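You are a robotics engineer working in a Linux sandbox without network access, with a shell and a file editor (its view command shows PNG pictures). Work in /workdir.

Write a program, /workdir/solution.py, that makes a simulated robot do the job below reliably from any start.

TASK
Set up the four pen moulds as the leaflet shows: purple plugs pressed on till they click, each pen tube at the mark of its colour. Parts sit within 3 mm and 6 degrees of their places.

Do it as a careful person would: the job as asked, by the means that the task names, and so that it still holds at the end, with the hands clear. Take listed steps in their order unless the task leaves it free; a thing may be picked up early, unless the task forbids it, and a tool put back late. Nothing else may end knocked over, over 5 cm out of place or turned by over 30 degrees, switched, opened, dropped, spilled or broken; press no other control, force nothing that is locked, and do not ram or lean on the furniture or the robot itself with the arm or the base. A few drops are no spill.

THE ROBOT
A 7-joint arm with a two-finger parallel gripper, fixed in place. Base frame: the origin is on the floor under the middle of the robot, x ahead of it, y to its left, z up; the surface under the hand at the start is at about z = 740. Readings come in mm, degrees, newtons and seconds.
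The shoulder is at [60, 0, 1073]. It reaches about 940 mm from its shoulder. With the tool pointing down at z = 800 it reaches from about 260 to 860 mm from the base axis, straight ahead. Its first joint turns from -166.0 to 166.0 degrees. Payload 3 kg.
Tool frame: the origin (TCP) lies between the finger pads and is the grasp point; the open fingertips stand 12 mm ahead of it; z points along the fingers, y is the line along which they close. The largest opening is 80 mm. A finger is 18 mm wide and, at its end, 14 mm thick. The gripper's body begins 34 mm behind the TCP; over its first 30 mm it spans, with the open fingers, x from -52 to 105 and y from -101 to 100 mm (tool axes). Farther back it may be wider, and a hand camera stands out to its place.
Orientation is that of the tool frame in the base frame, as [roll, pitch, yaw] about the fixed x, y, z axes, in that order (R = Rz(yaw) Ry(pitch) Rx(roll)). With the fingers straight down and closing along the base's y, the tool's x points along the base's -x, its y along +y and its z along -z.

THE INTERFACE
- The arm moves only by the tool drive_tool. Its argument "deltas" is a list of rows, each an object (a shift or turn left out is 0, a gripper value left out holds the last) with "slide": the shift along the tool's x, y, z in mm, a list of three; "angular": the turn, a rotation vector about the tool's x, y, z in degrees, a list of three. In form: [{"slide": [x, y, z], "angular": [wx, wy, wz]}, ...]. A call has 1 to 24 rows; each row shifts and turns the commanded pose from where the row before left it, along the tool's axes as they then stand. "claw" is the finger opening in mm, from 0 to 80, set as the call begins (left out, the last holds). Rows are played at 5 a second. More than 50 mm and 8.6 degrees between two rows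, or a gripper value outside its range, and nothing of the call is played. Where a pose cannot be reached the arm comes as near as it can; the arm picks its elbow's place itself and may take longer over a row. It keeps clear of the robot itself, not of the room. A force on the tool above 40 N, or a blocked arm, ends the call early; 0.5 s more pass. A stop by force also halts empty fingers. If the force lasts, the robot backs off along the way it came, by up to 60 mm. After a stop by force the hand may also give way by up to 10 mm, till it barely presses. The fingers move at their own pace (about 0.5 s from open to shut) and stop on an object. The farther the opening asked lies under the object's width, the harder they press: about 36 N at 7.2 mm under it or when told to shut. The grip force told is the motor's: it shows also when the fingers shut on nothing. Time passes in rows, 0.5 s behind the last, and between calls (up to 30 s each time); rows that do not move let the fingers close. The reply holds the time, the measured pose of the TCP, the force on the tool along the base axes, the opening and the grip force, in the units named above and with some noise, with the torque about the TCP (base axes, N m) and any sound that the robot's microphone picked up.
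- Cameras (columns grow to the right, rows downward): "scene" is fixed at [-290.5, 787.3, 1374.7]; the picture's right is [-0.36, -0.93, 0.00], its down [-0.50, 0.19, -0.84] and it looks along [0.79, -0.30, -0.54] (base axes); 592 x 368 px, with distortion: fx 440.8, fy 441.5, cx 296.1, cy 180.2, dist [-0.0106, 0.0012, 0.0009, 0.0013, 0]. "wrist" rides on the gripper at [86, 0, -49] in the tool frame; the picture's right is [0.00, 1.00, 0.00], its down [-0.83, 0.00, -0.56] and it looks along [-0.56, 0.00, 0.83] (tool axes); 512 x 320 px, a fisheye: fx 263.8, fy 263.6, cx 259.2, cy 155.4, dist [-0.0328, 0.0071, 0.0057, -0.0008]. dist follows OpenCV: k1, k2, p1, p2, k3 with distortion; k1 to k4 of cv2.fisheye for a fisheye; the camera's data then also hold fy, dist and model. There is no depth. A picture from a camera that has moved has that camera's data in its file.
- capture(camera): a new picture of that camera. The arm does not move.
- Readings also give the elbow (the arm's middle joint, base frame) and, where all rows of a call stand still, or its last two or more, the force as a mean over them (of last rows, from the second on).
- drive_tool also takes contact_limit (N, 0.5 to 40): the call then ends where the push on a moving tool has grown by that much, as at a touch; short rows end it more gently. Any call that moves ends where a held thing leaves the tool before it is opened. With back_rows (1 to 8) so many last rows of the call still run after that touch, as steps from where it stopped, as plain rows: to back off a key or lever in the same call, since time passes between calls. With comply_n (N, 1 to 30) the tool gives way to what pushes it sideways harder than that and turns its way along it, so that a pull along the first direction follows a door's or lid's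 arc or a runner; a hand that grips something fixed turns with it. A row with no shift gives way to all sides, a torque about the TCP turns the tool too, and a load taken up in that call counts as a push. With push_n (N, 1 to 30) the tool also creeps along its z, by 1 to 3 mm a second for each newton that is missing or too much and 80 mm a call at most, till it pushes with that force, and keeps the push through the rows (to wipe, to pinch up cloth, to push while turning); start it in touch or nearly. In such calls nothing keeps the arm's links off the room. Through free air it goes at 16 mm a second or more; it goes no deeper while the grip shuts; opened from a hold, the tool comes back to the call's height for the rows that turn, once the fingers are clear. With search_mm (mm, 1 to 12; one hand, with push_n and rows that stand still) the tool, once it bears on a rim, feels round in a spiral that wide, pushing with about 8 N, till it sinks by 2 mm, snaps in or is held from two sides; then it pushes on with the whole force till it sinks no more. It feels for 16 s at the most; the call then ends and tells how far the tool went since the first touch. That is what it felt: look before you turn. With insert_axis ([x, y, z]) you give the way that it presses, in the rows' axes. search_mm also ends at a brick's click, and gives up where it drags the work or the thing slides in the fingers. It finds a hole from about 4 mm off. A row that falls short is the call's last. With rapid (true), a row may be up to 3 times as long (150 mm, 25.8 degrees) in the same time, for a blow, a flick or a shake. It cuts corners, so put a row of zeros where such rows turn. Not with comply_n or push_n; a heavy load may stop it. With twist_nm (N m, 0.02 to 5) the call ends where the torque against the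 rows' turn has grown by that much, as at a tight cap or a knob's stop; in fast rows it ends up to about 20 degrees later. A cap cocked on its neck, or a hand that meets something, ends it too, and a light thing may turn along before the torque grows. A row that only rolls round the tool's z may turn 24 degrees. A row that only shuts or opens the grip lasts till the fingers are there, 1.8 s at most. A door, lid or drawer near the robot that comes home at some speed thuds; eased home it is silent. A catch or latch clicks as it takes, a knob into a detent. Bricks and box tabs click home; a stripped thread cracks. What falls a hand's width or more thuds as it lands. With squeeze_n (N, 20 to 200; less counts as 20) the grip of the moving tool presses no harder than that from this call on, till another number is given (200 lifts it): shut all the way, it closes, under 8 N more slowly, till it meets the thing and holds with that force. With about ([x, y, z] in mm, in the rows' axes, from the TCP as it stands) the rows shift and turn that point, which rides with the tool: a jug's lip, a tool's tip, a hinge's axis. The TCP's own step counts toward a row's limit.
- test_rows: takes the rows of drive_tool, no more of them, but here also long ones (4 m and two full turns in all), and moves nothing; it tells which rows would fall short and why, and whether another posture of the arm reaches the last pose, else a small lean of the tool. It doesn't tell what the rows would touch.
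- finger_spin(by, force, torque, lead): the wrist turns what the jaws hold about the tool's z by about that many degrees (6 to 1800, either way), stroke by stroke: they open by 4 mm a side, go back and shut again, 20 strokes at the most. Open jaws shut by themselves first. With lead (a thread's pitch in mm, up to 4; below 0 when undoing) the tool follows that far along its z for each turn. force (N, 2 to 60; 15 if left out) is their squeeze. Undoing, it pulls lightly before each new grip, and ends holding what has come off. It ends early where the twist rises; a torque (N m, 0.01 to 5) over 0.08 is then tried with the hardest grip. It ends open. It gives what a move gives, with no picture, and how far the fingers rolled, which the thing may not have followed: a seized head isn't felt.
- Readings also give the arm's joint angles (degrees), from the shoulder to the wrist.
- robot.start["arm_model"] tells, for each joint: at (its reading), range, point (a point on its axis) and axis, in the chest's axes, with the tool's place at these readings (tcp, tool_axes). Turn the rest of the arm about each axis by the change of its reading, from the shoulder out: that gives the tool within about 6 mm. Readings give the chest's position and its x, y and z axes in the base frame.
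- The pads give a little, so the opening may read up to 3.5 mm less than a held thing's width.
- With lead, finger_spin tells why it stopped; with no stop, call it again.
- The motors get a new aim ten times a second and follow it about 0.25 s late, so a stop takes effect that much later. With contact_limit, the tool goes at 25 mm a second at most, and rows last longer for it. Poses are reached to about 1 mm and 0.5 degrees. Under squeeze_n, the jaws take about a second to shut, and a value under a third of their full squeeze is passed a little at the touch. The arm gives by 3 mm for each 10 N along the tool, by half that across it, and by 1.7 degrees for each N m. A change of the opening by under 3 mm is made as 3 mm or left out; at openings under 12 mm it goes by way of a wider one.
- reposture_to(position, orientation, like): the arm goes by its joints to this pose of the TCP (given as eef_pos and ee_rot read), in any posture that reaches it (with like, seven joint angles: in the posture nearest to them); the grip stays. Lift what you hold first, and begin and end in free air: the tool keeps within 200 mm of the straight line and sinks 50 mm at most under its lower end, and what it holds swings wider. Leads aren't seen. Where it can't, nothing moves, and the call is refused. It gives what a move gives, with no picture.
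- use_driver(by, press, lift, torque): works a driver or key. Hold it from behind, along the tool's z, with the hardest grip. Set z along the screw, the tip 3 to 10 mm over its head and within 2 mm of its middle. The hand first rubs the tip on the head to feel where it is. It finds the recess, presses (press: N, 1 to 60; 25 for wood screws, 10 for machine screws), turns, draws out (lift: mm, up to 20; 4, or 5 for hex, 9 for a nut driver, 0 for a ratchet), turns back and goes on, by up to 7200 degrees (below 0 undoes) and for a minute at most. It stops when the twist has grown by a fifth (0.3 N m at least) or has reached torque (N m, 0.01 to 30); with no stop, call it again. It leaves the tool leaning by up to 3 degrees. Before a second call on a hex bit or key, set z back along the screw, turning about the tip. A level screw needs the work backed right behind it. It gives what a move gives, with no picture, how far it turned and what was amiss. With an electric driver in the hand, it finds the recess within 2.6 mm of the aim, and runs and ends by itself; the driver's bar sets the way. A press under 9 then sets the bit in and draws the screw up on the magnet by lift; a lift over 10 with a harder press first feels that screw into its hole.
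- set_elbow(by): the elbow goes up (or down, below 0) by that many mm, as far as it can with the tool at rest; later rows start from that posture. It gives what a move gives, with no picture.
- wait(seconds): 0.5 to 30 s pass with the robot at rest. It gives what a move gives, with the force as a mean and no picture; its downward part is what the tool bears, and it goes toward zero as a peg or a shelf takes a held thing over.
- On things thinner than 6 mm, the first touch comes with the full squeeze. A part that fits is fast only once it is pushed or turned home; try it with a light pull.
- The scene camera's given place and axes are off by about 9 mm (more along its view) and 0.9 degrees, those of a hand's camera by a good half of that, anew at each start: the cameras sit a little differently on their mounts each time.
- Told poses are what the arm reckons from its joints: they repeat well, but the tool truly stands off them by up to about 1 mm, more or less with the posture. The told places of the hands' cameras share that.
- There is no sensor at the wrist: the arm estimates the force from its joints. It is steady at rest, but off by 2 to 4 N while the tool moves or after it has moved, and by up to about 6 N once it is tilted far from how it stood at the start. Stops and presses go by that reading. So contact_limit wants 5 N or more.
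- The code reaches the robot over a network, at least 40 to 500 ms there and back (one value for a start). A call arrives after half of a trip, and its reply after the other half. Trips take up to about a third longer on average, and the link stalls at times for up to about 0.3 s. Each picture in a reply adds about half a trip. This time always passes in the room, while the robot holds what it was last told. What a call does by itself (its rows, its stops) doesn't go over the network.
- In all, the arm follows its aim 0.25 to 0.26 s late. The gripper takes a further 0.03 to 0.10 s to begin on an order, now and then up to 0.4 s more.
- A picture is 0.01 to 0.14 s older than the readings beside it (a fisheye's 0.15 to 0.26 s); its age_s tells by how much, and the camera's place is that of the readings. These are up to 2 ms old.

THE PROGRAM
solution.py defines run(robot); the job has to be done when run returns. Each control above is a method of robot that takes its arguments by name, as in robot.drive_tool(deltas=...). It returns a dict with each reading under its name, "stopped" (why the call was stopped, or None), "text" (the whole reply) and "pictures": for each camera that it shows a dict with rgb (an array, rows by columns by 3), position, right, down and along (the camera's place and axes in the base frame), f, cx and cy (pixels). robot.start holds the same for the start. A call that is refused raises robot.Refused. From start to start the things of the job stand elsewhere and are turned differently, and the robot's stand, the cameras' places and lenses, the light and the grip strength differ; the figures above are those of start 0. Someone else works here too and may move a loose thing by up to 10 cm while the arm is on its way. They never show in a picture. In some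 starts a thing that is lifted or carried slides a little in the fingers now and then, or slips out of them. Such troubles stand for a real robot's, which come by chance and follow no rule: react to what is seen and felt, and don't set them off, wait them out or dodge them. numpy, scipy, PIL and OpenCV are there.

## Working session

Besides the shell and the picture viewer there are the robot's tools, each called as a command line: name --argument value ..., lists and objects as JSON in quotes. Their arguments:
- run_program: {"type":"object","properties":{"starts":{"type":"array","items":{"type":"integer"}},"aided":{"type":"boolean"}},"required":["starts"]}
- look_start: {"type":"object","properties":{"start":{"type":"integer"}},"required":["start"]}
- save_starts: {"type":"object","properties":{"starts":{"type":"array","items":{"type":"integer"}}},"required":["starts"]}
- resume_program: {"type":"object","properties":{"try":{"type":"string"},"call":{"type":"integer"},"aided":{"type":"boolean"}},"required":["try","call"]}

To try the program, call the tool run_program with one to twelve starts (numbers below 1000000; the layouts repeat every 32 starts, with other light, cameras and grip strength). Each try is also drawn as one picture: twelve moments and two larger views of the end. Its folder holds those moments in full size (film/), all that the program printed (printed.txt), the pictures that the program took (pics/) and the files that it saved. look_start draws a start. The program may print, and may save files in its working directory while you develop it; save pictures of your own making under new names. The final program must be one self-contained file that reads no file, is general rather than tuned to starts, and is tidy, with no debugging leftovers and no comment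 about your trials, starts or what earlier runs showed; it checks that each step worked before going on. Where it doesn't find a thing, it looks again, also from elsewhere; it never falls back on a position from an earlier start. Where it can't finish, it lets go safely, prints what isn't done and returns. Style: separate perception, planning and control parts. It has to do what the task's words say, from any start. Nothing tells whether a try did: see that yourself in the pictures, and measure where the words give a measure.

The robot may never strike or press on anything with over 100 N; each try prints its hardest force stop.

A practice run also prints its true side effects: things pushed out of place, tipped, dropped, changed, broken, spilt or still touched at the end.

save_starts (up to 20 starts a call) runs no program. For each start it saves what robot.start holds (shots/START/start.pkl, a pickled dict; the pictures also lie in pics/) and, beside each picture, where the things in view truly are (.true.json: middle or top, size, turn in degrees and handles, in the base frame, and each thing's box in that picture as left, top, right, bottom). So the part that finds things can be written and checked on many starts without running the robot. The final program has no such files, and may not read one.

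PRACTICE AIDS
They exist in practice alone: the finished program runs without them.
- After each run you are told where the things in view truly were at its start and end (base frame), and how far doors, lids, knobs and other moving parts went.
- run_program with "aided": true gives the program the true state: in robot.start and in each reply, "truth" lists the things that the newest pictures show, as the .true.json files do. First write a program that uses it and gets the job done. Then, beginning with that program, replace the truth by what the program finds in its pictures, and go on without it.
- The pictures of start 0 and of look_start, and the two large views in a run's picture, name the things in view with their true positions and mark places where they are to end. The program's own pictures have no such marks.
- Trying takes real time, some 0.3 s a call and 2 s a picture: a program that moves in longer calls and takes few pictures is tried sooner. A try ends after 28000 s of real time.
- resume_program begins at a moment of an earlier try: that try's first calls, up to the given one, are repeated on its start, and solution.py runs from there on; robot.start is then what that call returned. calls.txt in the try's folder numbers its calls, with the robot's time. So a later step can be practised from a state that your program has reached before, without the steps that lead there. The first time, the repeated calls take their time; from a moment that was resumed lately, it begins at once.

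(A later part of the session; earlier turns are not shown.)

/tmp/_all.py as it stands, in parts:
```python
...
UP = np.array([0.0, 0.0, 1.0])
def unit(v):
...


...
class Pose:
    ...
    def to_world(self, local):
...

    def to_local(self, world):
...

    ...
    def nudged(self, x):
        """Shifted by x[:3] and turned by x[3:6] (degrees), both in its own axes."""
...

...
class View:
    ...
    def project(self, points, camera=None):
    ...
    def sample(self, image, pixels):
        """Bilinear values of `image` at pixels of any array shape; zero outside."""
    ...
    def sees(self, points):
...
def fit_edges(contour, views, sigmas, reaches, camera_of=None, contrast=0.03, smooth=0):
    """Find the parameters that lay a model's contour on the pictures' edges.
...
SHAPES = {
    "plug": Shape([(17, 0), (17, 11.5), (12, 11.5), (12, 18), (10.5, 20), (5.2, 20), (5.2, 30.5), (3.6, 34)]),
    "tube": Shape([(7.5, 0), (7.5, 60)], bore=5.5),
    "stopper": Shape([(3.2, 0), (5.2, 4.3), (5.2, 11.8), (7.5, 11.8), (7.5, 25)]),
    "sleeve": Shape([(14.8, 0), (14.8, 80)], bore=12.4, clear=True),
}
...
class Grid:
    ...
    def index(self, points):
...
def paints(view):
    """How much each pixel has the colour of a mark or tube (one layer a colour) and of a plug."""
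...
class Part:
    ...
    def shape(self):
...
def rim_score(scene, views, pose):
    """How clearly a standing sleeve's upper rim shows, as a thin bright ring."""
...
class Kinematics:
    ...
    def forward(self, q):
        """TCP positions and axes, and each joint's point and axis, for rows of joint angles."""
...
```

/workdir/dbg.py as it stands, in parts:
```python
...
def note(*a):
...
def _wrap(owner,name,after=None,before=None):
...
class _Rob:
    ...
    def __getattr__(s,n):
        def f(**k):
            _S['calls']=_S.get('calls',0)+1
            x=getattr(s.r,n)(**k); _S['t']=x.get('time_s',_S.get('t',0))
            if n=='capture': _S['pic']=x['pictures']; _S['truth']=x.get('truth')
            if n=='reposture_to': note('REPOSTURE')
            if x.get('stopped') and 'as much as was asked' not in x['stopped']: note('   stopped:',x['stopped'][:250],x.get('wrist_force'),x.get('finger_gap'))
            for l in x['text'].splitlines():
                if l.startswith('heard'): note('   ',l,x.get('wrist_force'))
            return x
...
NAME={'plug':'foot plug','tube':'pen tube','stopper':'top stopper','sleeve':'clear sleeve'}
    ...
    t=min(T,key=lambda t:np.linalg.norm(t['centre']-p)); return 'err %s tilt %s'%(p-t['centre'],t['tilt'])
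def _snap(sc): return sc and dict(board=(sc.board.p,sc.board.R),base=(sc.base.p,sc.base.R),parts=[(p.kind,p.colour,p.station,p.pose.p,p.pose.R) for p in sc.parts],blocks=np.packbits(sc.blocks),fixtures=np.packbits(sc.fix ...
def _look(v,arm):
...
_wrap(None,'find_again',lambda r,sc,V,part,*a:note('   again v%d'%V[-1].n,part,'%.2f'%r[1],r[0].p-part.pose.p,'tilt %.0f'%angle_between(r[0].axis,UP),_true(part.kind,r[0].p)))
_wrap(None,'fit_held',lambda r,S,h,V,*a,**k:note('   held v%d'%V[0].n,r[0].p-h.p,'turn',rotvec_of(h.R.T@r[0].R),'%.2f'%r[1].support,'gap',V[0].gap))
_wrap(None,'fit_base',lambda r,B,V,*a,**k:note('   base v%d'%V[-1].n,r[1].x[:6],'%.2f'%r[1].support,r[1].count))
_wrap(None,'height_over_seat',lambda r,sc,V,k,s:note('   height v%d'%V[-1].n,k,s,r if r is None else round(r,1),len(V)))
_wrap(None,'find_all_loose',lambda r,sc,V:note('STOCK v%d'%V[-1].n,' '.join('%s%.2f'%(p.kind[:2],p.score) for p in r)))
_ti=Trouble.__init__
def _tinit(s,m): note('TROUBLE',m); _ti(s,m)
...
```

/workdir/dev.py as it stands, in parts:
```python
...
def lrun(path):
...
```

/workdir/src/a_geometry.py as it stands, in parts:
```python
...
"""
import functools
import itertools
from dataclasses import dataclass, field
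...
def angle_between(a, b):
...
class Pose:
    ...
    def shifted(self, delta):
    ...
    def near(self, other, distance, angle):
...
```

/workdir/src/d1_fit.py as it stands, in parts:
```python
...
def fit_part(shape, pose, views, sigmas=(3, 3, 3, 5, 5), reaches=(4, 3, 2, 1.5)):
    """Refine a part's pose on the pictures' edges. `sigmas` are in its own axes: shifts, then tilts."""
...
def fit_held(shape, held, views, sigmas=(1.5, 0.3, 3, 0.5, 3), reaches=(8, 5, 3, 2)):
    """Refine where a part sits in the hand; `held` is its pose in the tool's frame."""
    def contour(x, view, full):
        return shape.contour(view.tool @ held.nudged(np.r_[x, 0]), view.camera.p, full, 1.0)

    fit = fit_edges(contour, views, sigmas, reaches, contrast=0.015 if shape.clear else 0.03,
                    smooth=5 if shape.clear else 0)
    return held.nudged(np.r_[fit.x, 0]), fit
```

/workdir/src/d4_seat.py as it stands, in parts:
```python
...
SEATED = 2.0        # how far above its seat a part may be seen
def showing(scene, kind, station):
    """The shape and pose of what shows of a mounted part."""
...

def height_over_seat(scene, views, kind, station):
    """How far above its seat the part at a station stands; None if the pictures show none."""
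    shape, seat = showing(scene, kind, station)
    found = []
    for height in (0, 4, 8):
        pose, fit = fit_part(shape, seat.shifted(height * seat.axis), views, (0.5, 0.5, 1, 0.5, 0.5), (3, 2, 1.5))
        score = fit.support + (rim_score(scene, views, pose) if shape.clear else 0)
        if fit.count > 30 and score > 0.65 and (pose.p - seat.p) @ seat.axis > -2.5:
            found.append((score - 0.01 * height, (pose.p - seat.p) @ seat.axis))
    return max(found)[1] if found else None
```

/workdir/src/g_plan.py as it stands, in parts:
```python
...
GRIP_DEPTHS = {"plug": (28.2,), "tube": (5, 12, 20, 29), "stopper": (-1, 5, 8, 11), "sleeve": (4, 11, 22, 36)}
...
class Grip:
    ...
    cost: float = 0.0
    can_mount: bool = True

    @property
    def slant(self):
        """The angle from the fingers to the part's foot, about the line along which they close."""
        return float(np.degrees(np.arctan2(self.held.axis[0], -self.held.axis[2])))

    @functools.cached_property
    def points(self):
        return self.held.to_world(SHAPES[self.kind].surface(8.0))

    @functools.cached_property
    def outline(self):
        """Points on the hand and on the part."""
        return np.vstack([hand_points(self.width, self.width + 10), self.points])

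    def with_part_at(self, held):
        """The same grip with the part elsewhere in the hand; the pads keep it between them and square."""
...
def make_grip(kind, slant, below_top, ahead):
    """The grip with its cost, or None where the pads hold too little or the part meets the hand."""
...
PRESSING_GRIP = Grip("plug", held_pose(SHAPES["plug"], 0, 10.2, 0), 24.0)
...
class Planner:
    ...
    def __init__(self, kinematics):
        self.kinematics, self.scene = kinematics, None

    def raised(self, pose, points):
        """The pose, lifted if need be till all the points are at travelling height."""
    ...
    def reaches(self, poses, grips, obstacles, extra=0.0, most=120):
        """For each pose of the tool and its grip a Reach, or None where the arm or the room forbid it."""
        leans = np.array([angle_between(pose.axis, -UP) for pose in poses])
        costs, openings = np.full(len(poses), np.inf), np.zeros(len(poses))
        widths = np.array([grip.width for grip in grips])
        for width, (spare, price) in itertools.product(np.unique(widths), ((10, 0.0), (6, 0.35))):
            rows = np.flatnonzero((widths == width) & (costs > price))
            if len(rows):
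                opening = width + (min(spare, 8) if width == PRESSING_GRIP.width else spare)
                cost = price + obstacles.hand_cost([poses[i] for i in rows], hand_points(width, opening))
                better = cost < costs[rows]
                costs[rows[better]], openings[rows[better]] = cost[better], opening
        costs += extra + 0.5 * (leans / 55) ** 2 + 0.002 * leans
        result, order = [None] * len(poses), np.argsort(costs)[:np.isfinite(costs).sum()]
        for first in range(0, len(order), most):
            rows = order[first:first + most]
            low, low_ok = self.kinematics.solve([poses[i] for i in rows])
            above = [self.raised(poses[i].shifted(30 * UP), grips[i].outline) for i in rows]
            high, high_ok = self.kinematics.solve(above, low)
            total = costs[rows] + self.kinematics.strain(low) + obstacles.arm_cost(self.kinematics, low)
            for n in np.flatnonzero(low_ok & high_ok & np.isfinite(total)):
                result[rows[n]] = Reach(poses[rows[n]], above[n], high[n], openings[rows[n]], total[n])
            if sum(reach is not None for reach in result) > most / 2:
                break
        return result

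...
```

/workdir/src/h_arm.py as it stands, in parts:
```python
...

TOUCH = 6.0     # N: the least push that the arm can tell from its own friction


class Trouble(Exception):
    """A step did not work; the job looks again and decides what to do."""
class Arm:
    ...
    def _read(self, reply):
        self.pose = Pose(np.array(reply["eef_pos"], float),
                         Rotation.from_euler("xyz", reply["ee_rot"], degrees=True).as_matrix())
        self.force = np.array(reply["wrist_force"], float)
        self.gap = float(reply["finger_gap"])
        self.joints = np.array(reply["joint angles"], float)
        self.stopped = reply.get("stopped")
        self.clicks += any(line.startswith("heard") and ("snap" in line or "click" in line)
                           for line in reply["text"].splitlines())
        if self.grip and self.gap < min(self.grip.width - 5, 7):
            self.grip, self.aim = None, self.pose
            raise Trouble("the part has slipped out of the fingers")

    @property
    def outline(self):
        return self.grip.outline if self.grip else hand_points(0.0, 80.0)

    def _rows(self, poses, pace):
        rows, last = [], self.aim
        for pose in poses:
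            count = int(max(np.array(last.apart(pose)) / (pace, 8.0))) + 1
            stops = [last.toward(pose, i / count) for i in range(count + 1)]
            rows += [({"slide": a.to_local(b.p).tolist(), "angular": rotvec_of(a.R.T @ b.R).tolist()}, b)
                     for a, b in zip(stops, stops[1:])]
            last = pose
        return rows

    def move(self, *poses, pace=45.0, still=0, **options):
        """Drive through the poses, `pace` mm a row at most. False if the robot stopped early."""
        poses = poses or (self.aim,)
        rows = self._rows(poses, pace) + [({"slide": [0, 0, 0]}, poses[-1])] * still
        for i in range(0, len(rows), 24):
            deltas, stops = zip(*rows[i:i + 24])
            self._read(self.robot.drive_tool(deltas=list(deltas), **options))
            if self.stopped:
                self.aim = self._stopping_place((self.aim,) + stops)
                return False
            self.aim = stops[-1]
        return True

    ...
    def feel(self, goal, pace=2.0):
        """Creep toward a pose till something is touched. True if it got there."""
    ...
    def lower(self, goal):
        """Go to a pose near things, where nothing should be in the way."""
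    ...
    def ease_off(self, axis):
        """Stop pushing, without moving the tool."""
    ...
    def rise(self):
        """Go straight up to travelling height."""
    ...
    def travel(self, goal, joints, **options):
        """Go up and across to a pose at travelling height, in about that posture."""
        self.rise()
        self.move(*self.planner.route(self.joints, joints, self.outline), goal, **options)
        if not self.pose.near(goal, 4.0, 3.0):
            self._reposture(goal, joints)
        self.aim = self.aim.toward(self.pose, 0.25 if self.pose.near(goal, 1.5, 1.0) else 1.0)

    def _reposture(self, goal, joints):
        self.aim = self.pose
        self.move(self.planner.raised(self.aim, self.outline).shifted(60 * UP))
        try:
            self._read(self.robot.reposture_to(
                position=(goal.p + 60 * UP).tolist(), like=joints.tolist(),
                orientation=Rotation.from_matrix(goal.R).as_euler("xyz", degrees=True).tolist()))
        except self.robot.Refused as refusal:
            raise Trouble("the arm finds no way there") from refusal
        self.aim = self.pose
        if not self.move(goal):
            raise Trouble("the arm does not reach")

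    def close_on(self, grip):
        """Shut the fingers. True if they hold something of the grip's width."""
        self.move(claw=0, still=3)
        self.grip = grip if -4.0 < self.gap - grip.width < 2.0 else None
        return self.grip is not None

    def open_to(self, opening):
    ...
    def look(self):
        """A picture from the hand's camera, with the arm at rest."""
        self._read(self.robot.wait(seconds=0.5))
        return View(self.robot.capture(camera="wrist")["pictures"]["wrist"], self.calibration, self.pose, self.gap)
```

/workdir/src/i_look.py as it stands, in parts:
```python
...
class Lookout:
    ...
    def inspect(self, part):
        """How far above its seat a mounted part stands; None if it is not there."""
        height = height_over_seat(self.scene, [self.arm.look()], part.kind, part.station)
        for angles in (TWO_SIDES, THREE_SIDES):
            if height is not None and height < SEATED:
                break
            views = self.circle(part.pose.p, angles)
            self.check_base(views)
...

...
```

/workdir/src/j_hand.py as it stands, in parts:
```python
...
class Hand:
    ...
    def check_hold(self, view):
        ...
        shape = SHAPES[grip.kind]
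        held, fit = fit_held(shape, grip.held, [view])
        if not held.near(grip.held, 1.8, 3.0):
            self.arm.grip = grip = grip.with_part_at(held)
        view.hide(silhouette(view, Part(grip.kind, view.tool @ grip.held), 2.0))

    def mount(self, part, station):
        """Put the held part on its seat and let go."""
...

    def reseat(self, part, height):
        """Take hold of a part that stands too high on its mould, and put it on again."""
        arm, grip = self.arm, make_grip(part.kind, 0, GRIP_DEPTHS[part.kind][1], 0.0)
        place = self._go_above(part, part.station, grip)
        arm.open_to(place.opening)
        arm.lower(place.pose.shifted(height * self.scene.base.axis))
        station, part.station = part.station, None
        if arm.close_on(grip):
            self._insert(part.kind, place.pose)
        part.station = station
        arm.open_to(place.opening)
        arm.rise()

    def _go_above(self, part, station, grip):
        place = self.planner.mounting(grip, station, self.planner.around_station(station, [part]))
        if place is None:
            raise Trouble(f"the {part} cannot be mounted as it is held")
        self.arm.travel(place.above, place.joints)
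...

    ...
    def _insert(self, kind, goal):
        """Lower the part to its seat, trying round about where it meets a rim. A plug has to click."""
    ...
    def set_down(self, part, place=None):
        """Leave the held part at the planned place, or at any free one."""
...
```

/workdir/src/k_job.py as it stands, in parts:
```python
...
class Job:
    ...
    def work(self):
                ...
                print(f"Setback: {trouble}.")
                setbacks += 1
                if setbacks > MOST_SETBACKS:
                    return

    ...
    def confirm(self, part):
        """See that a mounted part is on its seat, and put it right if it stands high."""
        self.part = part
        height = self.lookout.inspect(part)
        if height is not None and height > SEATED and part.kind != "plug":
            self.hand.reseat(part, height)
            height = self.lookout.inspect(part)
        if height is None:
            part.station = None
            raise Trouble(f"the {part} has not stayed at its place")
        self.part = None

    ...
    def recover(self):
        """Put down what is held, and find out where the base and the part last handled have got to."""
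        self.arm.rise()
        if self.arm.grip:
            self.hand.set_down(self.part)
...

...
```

```bash
cd /workdir && cat > t26.py <<'EOF'
from dev import *
import collections
def fit2(shape, held, view, sq0, sqs, sigmas=(1.5, 0.3, 3, 0.5, 3), reaches=(8, 5, 3, 2)):
    eye=view.tool.to_local(view.camera.p)
    def contour(x, view, full):
        p,t,s=shape.contour(held.nudged(np.r_[x[:5], 0]), eye, full, 1.0)
        k=(1,sq0+x[5]/10,1)
        return view.tool.to_world(p*k), (t*k)@view.tool.R.T, s
    fit = fit_edges(contour, [view], tuple(sigmas)+(sqs,), reaches, contrast=0.015 if shape.clear else 0.03, smooth=5 if shape.clear else 0)
    return held.nudged(np.r_[fit.x[:5], 0]), fit
R=collections.defaultdict(list)
for r in sys.argv[1:]:
    d,view,scene=lrun(r)
    for i,o in enumerate(d['views']):
        if o['grip']:
            v=view(i); g=v.grip; S=SHAPES[g.kind]
            for name,(a,b) in dict(none=(1,0),gap=(min(v.gap/g.width+.01,1),0),free=(min(v.gap/g.width+.01,1),1.0)).items():
                H,f=fit2(S,g.held,v,a,b)
                ends=np.outer((-1,1),UP)*S.half; A,B=g.held.to_world(ends),H.to_world(ends); s=unit(A-v.tool.to_local(v.camera.p))
                R[g.kind,name].append((np.linalg.norm(np.cross(B-A,s),axis=1).max(),abs(((B-A)*s).sum(1)).max(),f.support,a+f.x[5]/10))
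for k in sorted(R):
    A=np.array(R[k]); print(k,len(A),'across',np.percentile(A[:,0],(50,90,100)),'along',np.percentile(A[:,1],(50,90,100)),'sup',np.percentile(A[:,2],(0,50)),'sq',np.percentile(A[:,3],(0,50,100)))
EOF
time python3 t26.py runs/012_start25 runs/013_start8 runs/013_start30 runs/013_start19
```

```text
('plug', 'free') 48 across [0.44 0.8  1.52] along [0.77 1.47 2.24] sup [0.76 0.96] sq [0.99 1.   1.02]
('plug', 'gap') 48 across [0.72 1.2  1.65] along [0.98 2.43 3.27] sup [0.64 0.73] sq [0.94 0.95 0.96]
('plug', 'none') 48 across [0.45 0.73 1.57] along [0.76 1.39 1.88] sup [0.87 0.96] sq [1. 1. 1.]
('sleeve', 'free') 24 across [0.6  1.25 1.61] along [0.88 2.54 6.5 ] sup [0.5  0.67] sq [0.95 0.99 1.  ]
('sleeve', 'gap') 24 across [0.63 1.55 2.2 ] along [1.26 2.39 8.15] sup [0.47 0.63] sq [0.96 0.98 0.99]
('sleeve', 'none') 24 across [0.53 1.12 1.48] along [0.71 1.59 5.  ] sup [0.48 0.69] sq [1. 1. 1.]
('stopper', 'free') 24 across [0.52 0.73 0.77] along [0.52 1.12 1.55] sup [0.61 0.88] sq [0.86 0.95 1.  ]
('stopper', 'gap') 24 across [0.38 0.82 0.95] along [0.8  1.38 1.54] sup [0.54 0.69] sq [0.84 0.87 0.9 ]
('stopper', 'none') 24 across [0.57 0.78 0.93] along [0.95 1.36 2.14] sup [0.65 0.89] sq [1. 1. 1.]
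('tube', 'free') 38 across [0.5  1.25 2.68] along [0.74 2.22 4.65] sup [0.65 0.86] sq [0.93 0.98 1.03]
('tube', 'gap') 38 across [0.51 1.23 2.83] along [0.79 3.12 5.04] sup [0.65 0.84] sq [0.97 1.   1.  ]
('tube', 'none') 38 across [0.58 1.28 2.57] along [0.96 3.88 4.5 ] sup [0.65 0.85] sq [1. 1. 1.]
real	0m6.666s
user	0m6.661s
sys	0m0.208s
```

```bash
cd /workdir && python3 - <<'EOF'
import re
def sub(f,a,b,n=1):
    s=open('src/'+f).read(); assert s.count(a)>=1,(f,a); assert n==0 or s.count(a)==n,(f,a,s.count(a)); open('src/'+f,'w').write(s.replace(a,b))
# seat check
s=open('src/d4_seat.py').read()
i=s.index('def height_over_seat')
s=s[:i]+'''def paint_share(views, shape, pose, layer):
    """How much of a part's middle shows in one of the paints."""
    points = pose.to_world(shape.probes * (0.7, 0.7, 1))
    values = np.concatenate([view.sample(paints(view), view.project(points))[view.sees(points), layer]
                             for view in views])
    return values.mean() if len(values) else 0.0


def height_over_seat(scene, views, part):
    """How far above its seat a mounted part stands; None if the pictures do not show it."""
    shape, seat = showing(scene, part.kind, part.station)
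    least, found = (0.52 if shape.clear else 0.65) + 0.1 * (len(views) == 1), []
    for height in (0, 4, 8):
        pose, fit = fit_part(shape, seat.shifted(height * seat.axis), views, (0.8, 0.8, 1, 1.2, 1.2), (3, 2, 1.5))
        score = fit.support
        if shape.clear:
            score += rim_score(scene, views, pose)
        elif part.kind != "stopper":
            score += 0.5 * paint_share(views, shape, pose, part.layer)
        if fit.count > 30 and score > least and (pose.p - seat.p) @ seat.axis > -2.5:
            found.append((score - 0.01 * height, (pose.p - seat.p) @ seat.axis))
    return max(found)[1] if found else None
'''
open('src/d4_seat.py','w').write(s)
sub('i_look.py','part.kind, part.station)','part)',3)
sub('d1_fit.py','''    return held.nudged(np.r_[fit.x, 0]), fit
''','''    return held.nudged(np.r_[fit.x, 0]), fit


def has_slid(shape, before, after, eye):
    """Whether a part's ends have moved by more than one picture's doubt, which is greatest in depth."""
    ends = np.outer((-shape.half, shape.half), UP)
    shift, sight = after.to_world(ends) - before.to_world(ends), unit(before.to_world(ends) - eye)
    return np.linalg.norm(np.cross(shift, sight), axis=1).max() > 2.2 or np.abs((shift * sight).sum(1)).max() > 6.5
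''')
# grips
sub('g_plan.py','''    @functools.cached_property
    def points(self):''','''    @property
    def least_gap(self):
        """The narrowest that the fingers shut on it: a plug's hollow flange gives a long way."""
        return 17.0 if self.kind == "plug" else self.width - 4.0

    @functools.cached_property
    def points(self):''')
sub('g_plan.py','''        self.kinematics, self.scene = kinematics, None
''','''        self.kinematics, self.scene = kinematics, None
        self.failures = []      # poses of the tool at which a step went wrong
''')
sub('g_plan.py','''        costs += extra + 0.5 * (leans / 55) ** 2 + 0.002 * leans
''','''        costs += extra + 0.5 * (leans / 55) ** 2 + 0.002 * leans
        for failure in self.failures:
            costs += [0.5 * ((failure.R * pose.R).sum() > 2.8 and np.linalg.norm(failure.p - pose.p) < 20)
                      for pose in poses]
''')
# arm
sub('h_arm.py','''        self.stopped = reply.get("stopped")
''','''        self.elbow = np.array(reply["elbow"], float)
        self.stopped = reply.get("stopped")
''')
sub('h_arm.py','''        if self.grip and self.gap < min(self.grip.width - 5, 7):
            self.grip, self.aim = None, self.pose
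            raise Trouble("the part has slipped out of the fingers")
''','''        if self.grip and self.gap < EMPTY_GAP:
            self.grip, self.aim = None, self.pose
            raise Trouble("the part has slipped out of the fingers")

    def _call(self, control, **arguments):
        try:
            self._read(control(**arguments))
        except self.robot.Refused as refusal:
            raise Trouble("the arm finds no way there") from refusal
''')
sub('h_arm.py','''TOUCH = 6.0     # N: the least push that the arm can tell from its own friction
''','''TOUCH = 6.0         # N: the least push that the arm can tell from its own friction
EMPTY_GAP = 3.5
''')
sub('h_arm.py','self._read(self.robot.drive_tool(deltas=list(deltas), **options))','self._call(self.robot.drive_tool, deltas=list(deltas), **options)')
sub('h_arm.py','''        try:
            self._read(self.robot.reposture_to(
                position=(goal.p + 60 * UP).tolist(), like=joints.tolist(),
                orientation=Rotation.from_matrix(goal.R).as_euler("xyz", degrees=True).tolist()))
        except self.robot.Refused as refusal:
            raise Trouble("the arm finds no way there") from refusal
''','''        self._call(self.robot.reposture_to, position=(goal.p + 60 * UP).tolist(), like=joints.tolist(),
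                   orientation=Rotation.from_matrix(goal.R).as_euler("xyz", degrees=True).tolist())
''')
sub('h_arm.py','''            self._reposture(goal, joints)
        self.aim''','''            self._reposture(goal, joints)
        sag = self.planner.kinematics.forward(joints)[2][0, 3, 2] - self.elbow[2]
        if sag > 30:
            self._call(self.robot.set_elbow, by=float(sag))
        self.aim''')
sub('h_arm.py','self._read(self.robot.wait(seconds=0.5))','self._call(self.robot.wait, seconds=0.5)')
sub('h_arm.py','if -4.0 < self.gap - grip.width < 2.0 else','if grip.least_gap < self.gap < grip.width + 2 else')
# hand
sub('j_hand.py','''        held, fit = fit_held(shape, grip.held, [view])
        if not held.near(grip.held, 1.8, 3.0):
            self.arm.grip = grip = grip.with_part_at(held)
''','''        held, fit = fit_held(shape, grip.held, [view])
        if self.arm.gap < grip.least_gap:
            raise Trouble(f"the {grip.kind} has slid too far in the fingers")
        if grip.can_mount and has_slid(shape, grip.held, held, view.tool.to_local(view.camera.p)):
            self.arm.grip = grip = grip.with_part_at(held)
''')
s=open('src/j_hand.py').read()
i=s.index('    def reseat'); j=s.index('    def _go_above')
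s=s[:i]+'''    def reseat(self, part, height):
        """Take hold of a part on its mould, and put it on again if it stands high. False if none is there."""
        arm = self.arm
        grip = PRESSING_GRIP if part.kind == "plug" else make_grip(part.kind, 0, GRIP_DEPTHS[part.kind][1], 0.0)
        place = self._go_above(part, part.station, grip)
        arm.open_to(place.opening)
        arm.lower(place.pose.shifted(height * self.scene.base.axis))
        there = arm.close_on(grip)
        if there and height > SEATED:
            station, part.station = part.station, None
            self._insert(part.kind, place.pose)
            part.station = station
        arm.open_to(place.opening)
        arm.rise()
        return there

'''+s[j:]
s+='''
    def let_go(self):
        """Lower what is held till it touches whatever is below, and leave it there."""
        arm = self.arm
        lowest = arm.pose.to_world(arm.outline)[:, 2].min()
        arm.feel(arm.pose.shifted((self.scene.table - lowest) * UP), pace=5.0)
        arm.ease_off(UP)
        arm.open_to(arm.grip.width + 10)
'''
open('src/j_hand.py','w').write(s)
sub('k_job.py','''        if height is not None and height > SEATED and part.kind != "plug":
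            self.hand.reseat(part, height)
            height = self.lookout.inspect(part)
        if height is None:
            part.station = None
''','''        if (height is None or height > SEATED and part.kind != "plug") and not self.hand.reseat(part, height or 0.0):
            part.station = None
''')
sub('k_job.py','''        """See that a mounted part is on its seat, and put it right if it stands high."""''','''        """See or else feel that a mounted part is on its seat, and put it right if it stands high."""''')
sub('k_job.py','''                setbacks += 1
''','''                self.planner.failures.append(self.arm.pose)
                setbacks += 1
''')
sub('k_job.py','''        self.arm.rise()
        left =''','''        for action in (lambda: self.hand.set_down(self.part), self.hand.let_go):
            with contextlib.suppress(Trouble):
                if self.arm.grip:
                    action()
        with contextlib.suppress(Trouble):
            self.arm.rise()
        left =''')
sub('a_geometry.py','import functools\n','import contextlib\nimport functools\n')
s=open('dbg.py').read()
s=s.replace("lambda r,sc,V,k,s:note('   height v%d'%V[-1].n,k,s,","lambda r,sc,V,p:note('   height v%d'%V[-1].n,p.kind,p.station,")
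s=s.replace("'gap',V[0].gap))","'gap',V[0].gap,_inhand(S,h,V[0]),'SLID' if has_slid(S,h,r[0],V[0].tool.to_local(V[0].camera.p)) else ''))")
s=s.replace("def _snap(","""def _inhand(S,h,v):
    kind=[k for k in SHAPES if SHAPES[k] is S][0]; w=v.tool@h
    T=[t for t in _S.get('truth') or [] if t['name']==NAME[kind]]
    if not T: return ''
    t=min(T,key=lambda t:np.linalg.norm(t['centre']-w.p)); e=v.tool.to_local(np.array(t['centre'],float))-h.p; a=angle_between(w.axis,UP)
    da=min(abs(t['tilt']-a),abs(180-t['tilt']-a))
    return '%s true %s tilt %d/%d %s'%(kind,e,t['tilt'],a,'OFF' if np.linalg.norm(e)>2.2 or da>3 else '')
def _snap(""")
s=s.replace("if n=='reposture_to': note('REPOSTURE')","if n=='reposture_to': note('REPOSTURE')\n            if n=='set_elbow': note('   elbow',round(k['by']),np.array(x['joint angles']).round())")
s=s.replace("_ti=Trouble","_wrap(Hand,'reseat',before=lambda h,p,x:note('RESEAT',p,x))\n_ti=Trouble")
open('dbg.py','w').write(s)
EOF
python3 build.py dbg.py; python3 tab.py | cut -c1-200
```

```text
0 n 16 eef [514.1, 99.2, 1014.9] cam [-290.5  787.3 1374.7] base [([430.0, 533.0, 766.0], -153.0, 1)] chest [-0.2, -0.0, 1072.8]
      top stopper [837.0, 335.0, 747.0] yaw -41.0 tilt 91 [737.0, 758.0] r=902
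      top stopper [651.0, 555.0, 752.0] yaw -103.0 tilt 0 [740.0, 765.0] r=855
1 n 16 eef [480.8, 19.4, 1064.4] cam [   5.4 -527.3 1468.3] base [([603.0, -79.0, 766.0], -174.0, 1)] chest [0.1, -0.1, 1073.0]
      clear sleeve [455.0, -390.0, 755.0] yaw -95.0 tilt 90 [740.0, 770.0] r=599
      top stopper [749.0, -200.0, 752.0] yaw -173.0 tilt 0 [740.0, 765.0] r=775
2 n 16 eef [503.6, 8.4, 1048.6] cam [ 138.7 -523.8 1678. ] base [([555.0, -35.0, 765.0], 6.0, 0)] chest [-0.1, -0.0, 1072.9]
      top stopper [679.0, -372.0, 747.0] yaw 84.0 tilt 91 [737.0, 758.0] r=774
      pen tube [530.0, 408.0, 748.0] yaw 179.0 tilt 90 [736.0, 759.0] r=669
      top stopper [706.0, -260.0, 752.0] yaw 27.0 tilt 0 [740.0, 765.0] r=752
      top stopper [432.0, -206.0, 748.0] yaw 91.0 tilt 91 [738.0, 757.0] r=479
      clear sleeve [746.0, -455.0, 755.0] yaw -136.0 tilt 90 [734.0, 775.0] r=874
3 n 16 eef [362.7, 243.1, 1103.9] cam [-349.   802.6 1616. ] base [([516.0, 293.0, 766.0], 129.0, 4)] chest [0.2, -0.1, 1073.0]
      clear sleeve [937.0, 16.0, 754.0] yaw -135.0 tilt 90 [736.0, 772.0] r=937
4 n 16 eef [425.3, 0.3, 1047.4] cam [-511.2  744.9 1624. ] base [([466.0, 474.0, 767.0], -156.0, 0)] chest [0.0, 0.2, 1073.0]
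      clear sleeve [770.0, 47.0, 754.0] yaw -135.0 tilt 90 [736.0, 772.0] r=771
      top stopper [692.0, 437.0, 752.0] yaw -104.0 tilt 0 [740.0, 765.0] r=818
5 n 16 eef [419.2, 244.0, 1086.7] cam [  62.5 -468.4 1451.9] base [([629.0, 2.0, 767.0], -73.0, 0)] chest [0.0, 0.1, 1073.1]
      top stopper [761.0, -215.0, 747.0] yaw 83.0 tilt 91 [739.0, 756.0] r=791
      top stopper [737.0, -127.0, 752.0] yaw 86.0 tilt 0 [740.0, 765.0] r=748
      clear sleeve [761.0, -340.0, 754.0] yaw 91.0 tilt 90 [736.0, 772.0] r=833
6 n 16 eef [440.9, 177.9, 1088.0] cam [-229.6  419.  1555.2] base [([471.0, 509.0, 766.0], -150.0, 1)] chest [0.0, -0.2, 1073.1]
      top stopper [790.0, 311.0, 747.0] yaw 136.0 tilt 91 [737.0, 758.0] r=849
      pen tube [115.0, 733.0, 770.0] yaw -176.0 tilt 0 [740.0, 800.0] r=742
      top stopper [834.0, 219.0, 747.0] yaw 52.0 tilt 91 [737.0, 758.0] r=862
      foot plug [228.0, 537.0, 763.0] yaw -56.0 tilt 30 [738.0, 788.0] r=583
7 n 16 eef [448.6, 252.3, 1061.2] cam [-322.4 1094.9 1873.4] base [([559.0, -12.0, 766.0], 26.0, 1)] chest [-0.1, 0.0, 1073.2]
      pen tube [531.0, 458.0, 748.0] yaw 2.0 tilt 90 [738.0, 757.0] r=701
      clear sleeve [627.0, -471.0, 755.0] yaw 0.0 tilt 90 [738.0, 772.0] r=784
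      top stopper [743.0, -139.0, 752.0] yaw 127.0 tilt 0 [740.0, 765.0] r=756
      clear sleeve [747.0, -201.0, 755.0] yaw 93.0 tilt 90 [737.0, 772.0] r=774
      foot plug [492.0, 219.0, 763.0] yaw -153.0 tilt 33 [736.0, 789.0] r=539
      foot plug [493.0, 152.0, 764.0] yaw -88.0 tilt 33 [740.0, 788.0] r=516
8 n 16 eef [304.0, 429.8, 1084.8] cam [-399.2  611.6 1398.2] base [([370.0, 522.0, 767.0], -45.0, 0)] chest [0.1, 0.2, 1073.0]
      top stopper [330.0, 385.0, 747.0] yaw 134.0 tilt 91 [739.0, 756.0] r=507
      clear sleeve [458.0, 259.0, 755.0] yaw -45.0 tilt 90 [739.0, 771.0] r=526
      top stopper [584.0, 519.0, 752.0] yaw -81.0 tilt 0 [740.0, 765.0] r=781
      clear sleeve [754.0, 390.0, 755.0] yaw 131.0 tilt 90 [736.0, 774.0] r=849
      pen tube [81.0, 663.0, 748.0] yaw -46.0 tilt 90 [738.0, 757.0] r=668
      top stopper [679.0, 206.0, 747.0] yaw 50.0 tilt 91 [739.0, 756.0] r=710
      clear sleeve [557.0, 151.0, 754.0] yaw 138.0 tilt 90 [736.0, 772.0] r=577
9 n 16 eef [452.0, -134.2, 1073.8] cam [ 101.4  344.4 1430.7] base [([568.0, -176.0, 766.0], -11.0, 1)] chest [-0.2, -0.1, 1073.2]
      top stopper [661.0, -478.0, 752.0] yaw 141.0 tilt 0 [740.0, 765.0] r=816
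10 n 16 eef [445.4, 333.7, 1089.9] cam [ 291.2 -568.  1718.2] base [([582.0, 381.0, 767.0], -45.0, 0)] chest [0.1, 0.2, 1073.0]
      top stopper [533.0, 294.0, 747.0] yaw -44.0 tilt 91 [737.0, 758.0] r=609
      pen tube [307.0, 744.0, 748.0] yaw -141.0 tilt 90 [738.0, 758.0] r=805
      clear sleeve [880.0, 329.0, 754.0] yaw 135.0 tilt 90 [736.0, 772.0] r=939
      clear sleeve [632.0, 136.0, 755.0] yaw 136.0 tilt 90 [738.0, 772.0] r=646
11 n 16 eef [421.4, 314.3, 1060.3] cam [-511.8  730.7 1737.7] base [([391.0, 434.0, 765.0], -150.0, 1)] chest [0.1, -0.0, 1073.0]
      clear sleeve [427.0, 293.0, 755.0] yaw -46.0 tilt 90 [736.0, 774.0] r=518
      pen tube [168.0, 742.0, 748.0] yaw -138.0 tilt 90 [738.0, 757.0] r=761
      top stopper [650.0, 136.0, 752.0] yaw -47.0 tilt 0 [740.0, 765.0] r=664
      clear sleeve [661.0, 51.0, 755.0] yaw -46.0 tilt 90 [736.0, 773.0] r=663
12 n 16 eef [435.0, 29.0, 1072.6] cam [ -57.7  313.3 1654.1] base [([453.0, 408.0, 766.0], -142.0, 1)] chest [-0.1, 0.0, 1072.8]
      top stopper [722.0, 38.0, 747.0] yaw 128.0 tilt 91 [739.0, 756.0] r=723
      clear sleeve [530.0, 170.0, 755.0] yaw -44.0 tilt 90 [734.0, 776.0] r=557
      top stopper [611.0, 481.0, 752.0] yaw 97.0 tilt 0 [740.0, 765.0] r=778
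      clear sleeve [667.0, 48.0, 755.0] yaw 132.0 tilt 90 [734.0, 776.0] r=669
      foot plug [301.0, 467.0, 763.0] yaw -48.0 tilt 33 [739.0, 788.0] r=556
13 n 16 eef [309.2, 373.8, 1100.7] cam [-344.2  528.8 1426. ] base [([553.0, 412.0, 766.0], -132.0, 1)] chest [0.1, -0.1, 1072.8]
      top stopper [801.0, 300.0, 747.0] yaw -38.0 tilt 91 [739.0, 756.0] r=855
      clear sleeve [673.0, 60.0, 754.0] yaw -10.0 tilt 90 [736.0, 772.0] r=676
      top stopper [347.0, 428.0, 752.0] yaw -93.0 tilt 0 [740.0, 765.0] r=551
      top stopper [539.0, 563.0, 747.0] yaw -50.0 tilt 91 [739.0, 756.0] r=779
      foot plug [256.0, 507.0, 763.0] yaw -86.0 tilt 26 [737.0, 789.0] r=568
14 n 16 eef [367.6, -144.2, 1083.6] cam [-310.2  261.7 1436.3] base [([579.0, 338.0, 766.0], 40.0, 1)] chest [0.0, 0.1, 1072.9]
      pen tube [315.0, 733.0, 748.0] yaw 44.0 tilt 90 [739.0, 757.0] r=798
      clear sleeve [708.0, 88.0, 755.0] yaw 132.0 tilt 90 [736.0, 774.0] r=713
15 n 16 eef [373.5, 209.0, 1097.5] cam [ -91.2  693.9 1434.8] base [([553.0, 385.0, 767.0], 87.0, 0)] chest [0.0, -0.1, 1072.9]
      clear sleeve [880.0, 255.0, 755.0] yaw 137.0 tilt 90 [738.0, 772.0] r=916
16 n 16 eef [426.1, -250.2, 1020.0] cam [ 302.7  688.4 1362.5] base [([543.0, -54.0, 766.0], 175.0, 1)] chest [0.3, 0.1, 1073.1]
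      clear sleeve [756.0, -361.0, 754.0] yaw -90.0 tilt 90 [736.0, 772.0] r=838
      clear sleeve [455.0, -340.0, 755.0] yaw -90.0 tilt 90 [734.0, 776.0] r=568
      foot plug [464.0, 204.0, 751.0] yaw 74.0 tilt 120 [726.0, 777.0] r=507
17 n 16 eef [259.6, -391.8, 1037.3] cam [  56.4  456.2 1450.5] base [([625.0, -118.0, 766.0], -159.0, 1)] chest [0.0, 0.1, 1072.8]
      top stopper [795.0, -311.0, 752.0] yaw 50.0 tilt 0 [740.0, 765.0] r=854
      clear sleeve [555.0, -558.0, 754.0] yaw 162.0 tilt 90 [736.0, 772.0] r=787
18 n 16 eef [465.0, -142.1, 1048.5] cam [ -35.6  358.7 1606.9] base [([644.0, 388.0, 766.0], 38.0, 1)] chest [0.0, -0.0, 1073.2]
      top stopper [423.0, 358.0, 748.0] yaw -57.0 tilt 91 [738.0, 757.0] r=554
19 n 16 eef [549.6, 20.9, 1070.6] cam [-197.4  504.6 1362. ] base [([520.0, 297.0, 767.0], -27.0, 0)] chest [-0.1, 0.0, 1072.9]
      top stopper [852.0, 44.0, 747.0] yaw -131.0 tilt 91 [737.0, 758.0] r=853
      clear sleeve [889.0, 32.0, 755.0] yaw 37.0 tilt 90 [739.0, 771.0] r=890
      top stopper [617.0, 144.0, 747.0] yaw 138.0 tilt 91 [737.0, 758.0] r=634
      top stopper [694.0, 428.0, 752.0] yaw 70.0 tilt 0 [740.0, 765.0] r=815
      foot plug [306.0, 427.0, 752.0] yaw -90.0 tilt 120 [723.0, 780.0] r=525
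20 n 16 eef [357.8, 430.2, 1029.9] cam [ 443.   273.9 1834.7] base [([555.0, 396.0, 766.0], 50.0, 1)] chest [0.0, 0.2, 1073.0]
      pen tube [144.0, 719.0, 748.0] yaw -128.0 tilt 90 [738.0, 757.0] r=733
21 n 16 eef [475.7, 23.0, 1101.6] cam [ -30.5  479.2 1537.9] base [([531.0, 8.0, 767.0], -90.0, 0)] chest [0.1, 0.1, 1073.1]
      pen tube [560.0, 458.0, 748.0] yaw 178.0 tilt 90 [736.0, 759.0] r=723
      clear sleeve [569.0, -463.0, 755.0] yaw 177.0 tilt 90 [735.0, 775.0] r=734
      top stopper [672.0, -38.0, 752.0] yaw -64.0 tilt 0 [740.0, 765.0] r=673
      top stopper [651.0, -464.0, 747.0] yaw -4.0 tilt 91 [739.0, 756.0] r=799
22 n 16 eef [177.9, -336.9, 1100.4] cam [ 205.9 -593.2 1722.2] base [([594.0, -271.0, 767.0], -146.0, 0)] chest [0.0, 0.2, 1073.1]
      top stopper [504.0, -518.0, 752.0] yaw -74.0 tilt 0 [740.0, 765.0] r=723
      clear sleeve [454.0, -493.0, 755.0] yaw -85.0 tilt 90 [738.0, 772.0] r=670
      pen tube [533.0, 284.0, 748.0] yaw 0.0 tilt 90 [738.0, 757.0] r=604
      clear sleeve [458.0, -565.0, 755.0] yaw -89.0 tilt 90 [735.0, 775.0] r=727
23 n 16 eef [311.1, -269.8, 1020.0] cam [  79.9  544.8 1402.8] base [([517.0, -107.0, 765.0], 168.0, 1)] chest [-0.2, -0.2, 1073.1]
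      pen tube [529.0, 308.0, 748.0] yaw 1.0 tilt 90 [736.0, 759.0] r=612
      top stopper [743.0, -354.0, 752.0] yaw 153.0 tilt 0 [740.0, 765.0] r=823
      clear sleeve [440.0, -394.0, 754.0] yaw 85.0 tilt 90 [733.0, 775.0] r=591
      pen tube [475.0, 204.0, 748.0] yaw 90.0 tilt 90 [736.0, 759.0] r=517
24 n 16 eef [343.6, -342.3, 1097.5] cam [  54.5  406.6 1538.7] base [([545.0, -55.0, 767.0], 89.0, 0)] chest [-0.1, -0.2, 1073.1]
      pen tube [654.0, 387.0, 770.0] yaw 105.0 tilt 0 [740.0, 800.0] r=760
      foot plug [444.0, 201.0, 752.0] yaw -171.0 tilt 120 [724.0, 780.0] r=487
25 n 16 eef [375.6, 172.4, 1067.7] cam [ 189.4 -385.1 1592.4] base [([655.0, 80.0, 766.0], 3.0, 1)] chest [0.0, -0.2, 1073.1]
26 n 16 eef [379.0, -399.5, 1035.1] cam [  88.   625.1 1377. ] base [([522.0, -12.0, 765.0], 174.0, 1)] chest [-0.1, 0.0, 1073.0]
      pen tube [656.0, 360.0, 748.0] yaw 1.0 tilt 90 [738.0, 757.0] r=748
      clear sleeve [459.0, -298.0, 755.0] yaw -88.0 tilt 90 [736.0, 774.0] r=547
      top stopper [746.0, -304.0, 752.0] yaw 55.0 tilt 0 [740.0, 765.0] r=806
      foot plug [463.0, 88.0, 752.0] yaw -141.0 tilt 120 [724.0, 779.0] r=471
27 n 16 eef [400.4, -141.0, 1037.8] cam [ 661.3 -268.4 1672.6] base [([600.0, 293.0, 767.0], -46.0, 0)] chest [-0.1, -0.2, 1072.9]
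      top stopper [497.0, 257.0, 747.0] yaw -48.0 tilt 91 [737.0, 758.0] r=560
      pen tube [276.0, 606.0, 748.0] yaw -137.0 tilt 90 [738.0, 757.0] r=666
      top stopper [595.0, 159.0, 748.0] yaw 116.0 tilt 91 [737.0, 758.0] r=616
      clear sleeve [785.0, -69.0, 755.0] yaw 136.0 tilt 90 [736.0, 774.0] r=788
      clear sleeve [908.0, 235.0, 754.0] yaw -46.0 tilt 90 [736.0, 772.0] r=938
28 n 16 eef [407.8, -262.2, 1024.9] cam [  47.8  434.2 1495.5] base [([561.0, -28.0, 766.0], -15.0, 1)] chest [-0.0, -0.1, 1073.2]
      top stopper [755.0, -334.0, 747.0] yaw -97.0 tilt 91 [739.0, 756.0] r=826
      top stopper [640.0, -261.0, 765.0] yaw -9.0 tilt 7 [751.0, 778.0] r=691
29 n 16 eef [418.1, -79.6, 1034.1] cam [ 215.   621.1 1421.7] base [([520.0, -10.0, 765.0], -123.0, 3)] chest [0.1, -0.1, 1073.0]
      clear sleeve [564.0, -521.0, 755.0] yaw -179.0 tilt 90 [735.0, 774.0] r=768
      top stopper [453.0, -311.0, 747.0] yaw -83.0 tilt 91 [737.0, 758.0] r=549
30 n 16 eef [199.8, 377.9, 1105.1] cam [ 261.5  -21.4 2067.9] base [([470.0, 314.0, 765.0], 24.0, 4)] chest [-0.0, 0.0, 1073.1]
      pen tube [255.0, 489.0, 748.0] yaw -44.0 tilt 90 [736.0, 759.0] r=551
      top stopper [677.0, 38.0, 747.0] yaw 134.0 tilt 91 [739.0, 756.0] r=678
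31 n 16 eef [457.4, 36.9, 1018.0] cam [ 239.9  754.7 1458.9] base [([581.0, 8.0, 767.0], -90.0, 0)] chest [0.0, -0.1, 1073.2]
      pen tube [661.0, 458.0, 748.0] yaw 0.0 tilt 90 [738.0, 757.0] r=804
      top stopper [512.0, -421.0, 752.0] yaw 165.0 tilt 0 [740.0, 765.0] r=663
      pen tube [549.0, 437.0, 770.0] yaw -60.0 tilt 0 [740.0, 800.0] r=702
      clear sleeve [747.0, -151.0, 754.0] yaw 94.0 tilt 90 [736.0, 772.0] r=762
      top stopper [497.0, -69.0, 752.0] yaw -8.0 tilt 0 [740.0, 765.0] r=502
      clear sleeve [760.0, -342.0, 755.0] yaw 90.0 tilt 90 [736.0, 774.0] r=833
```

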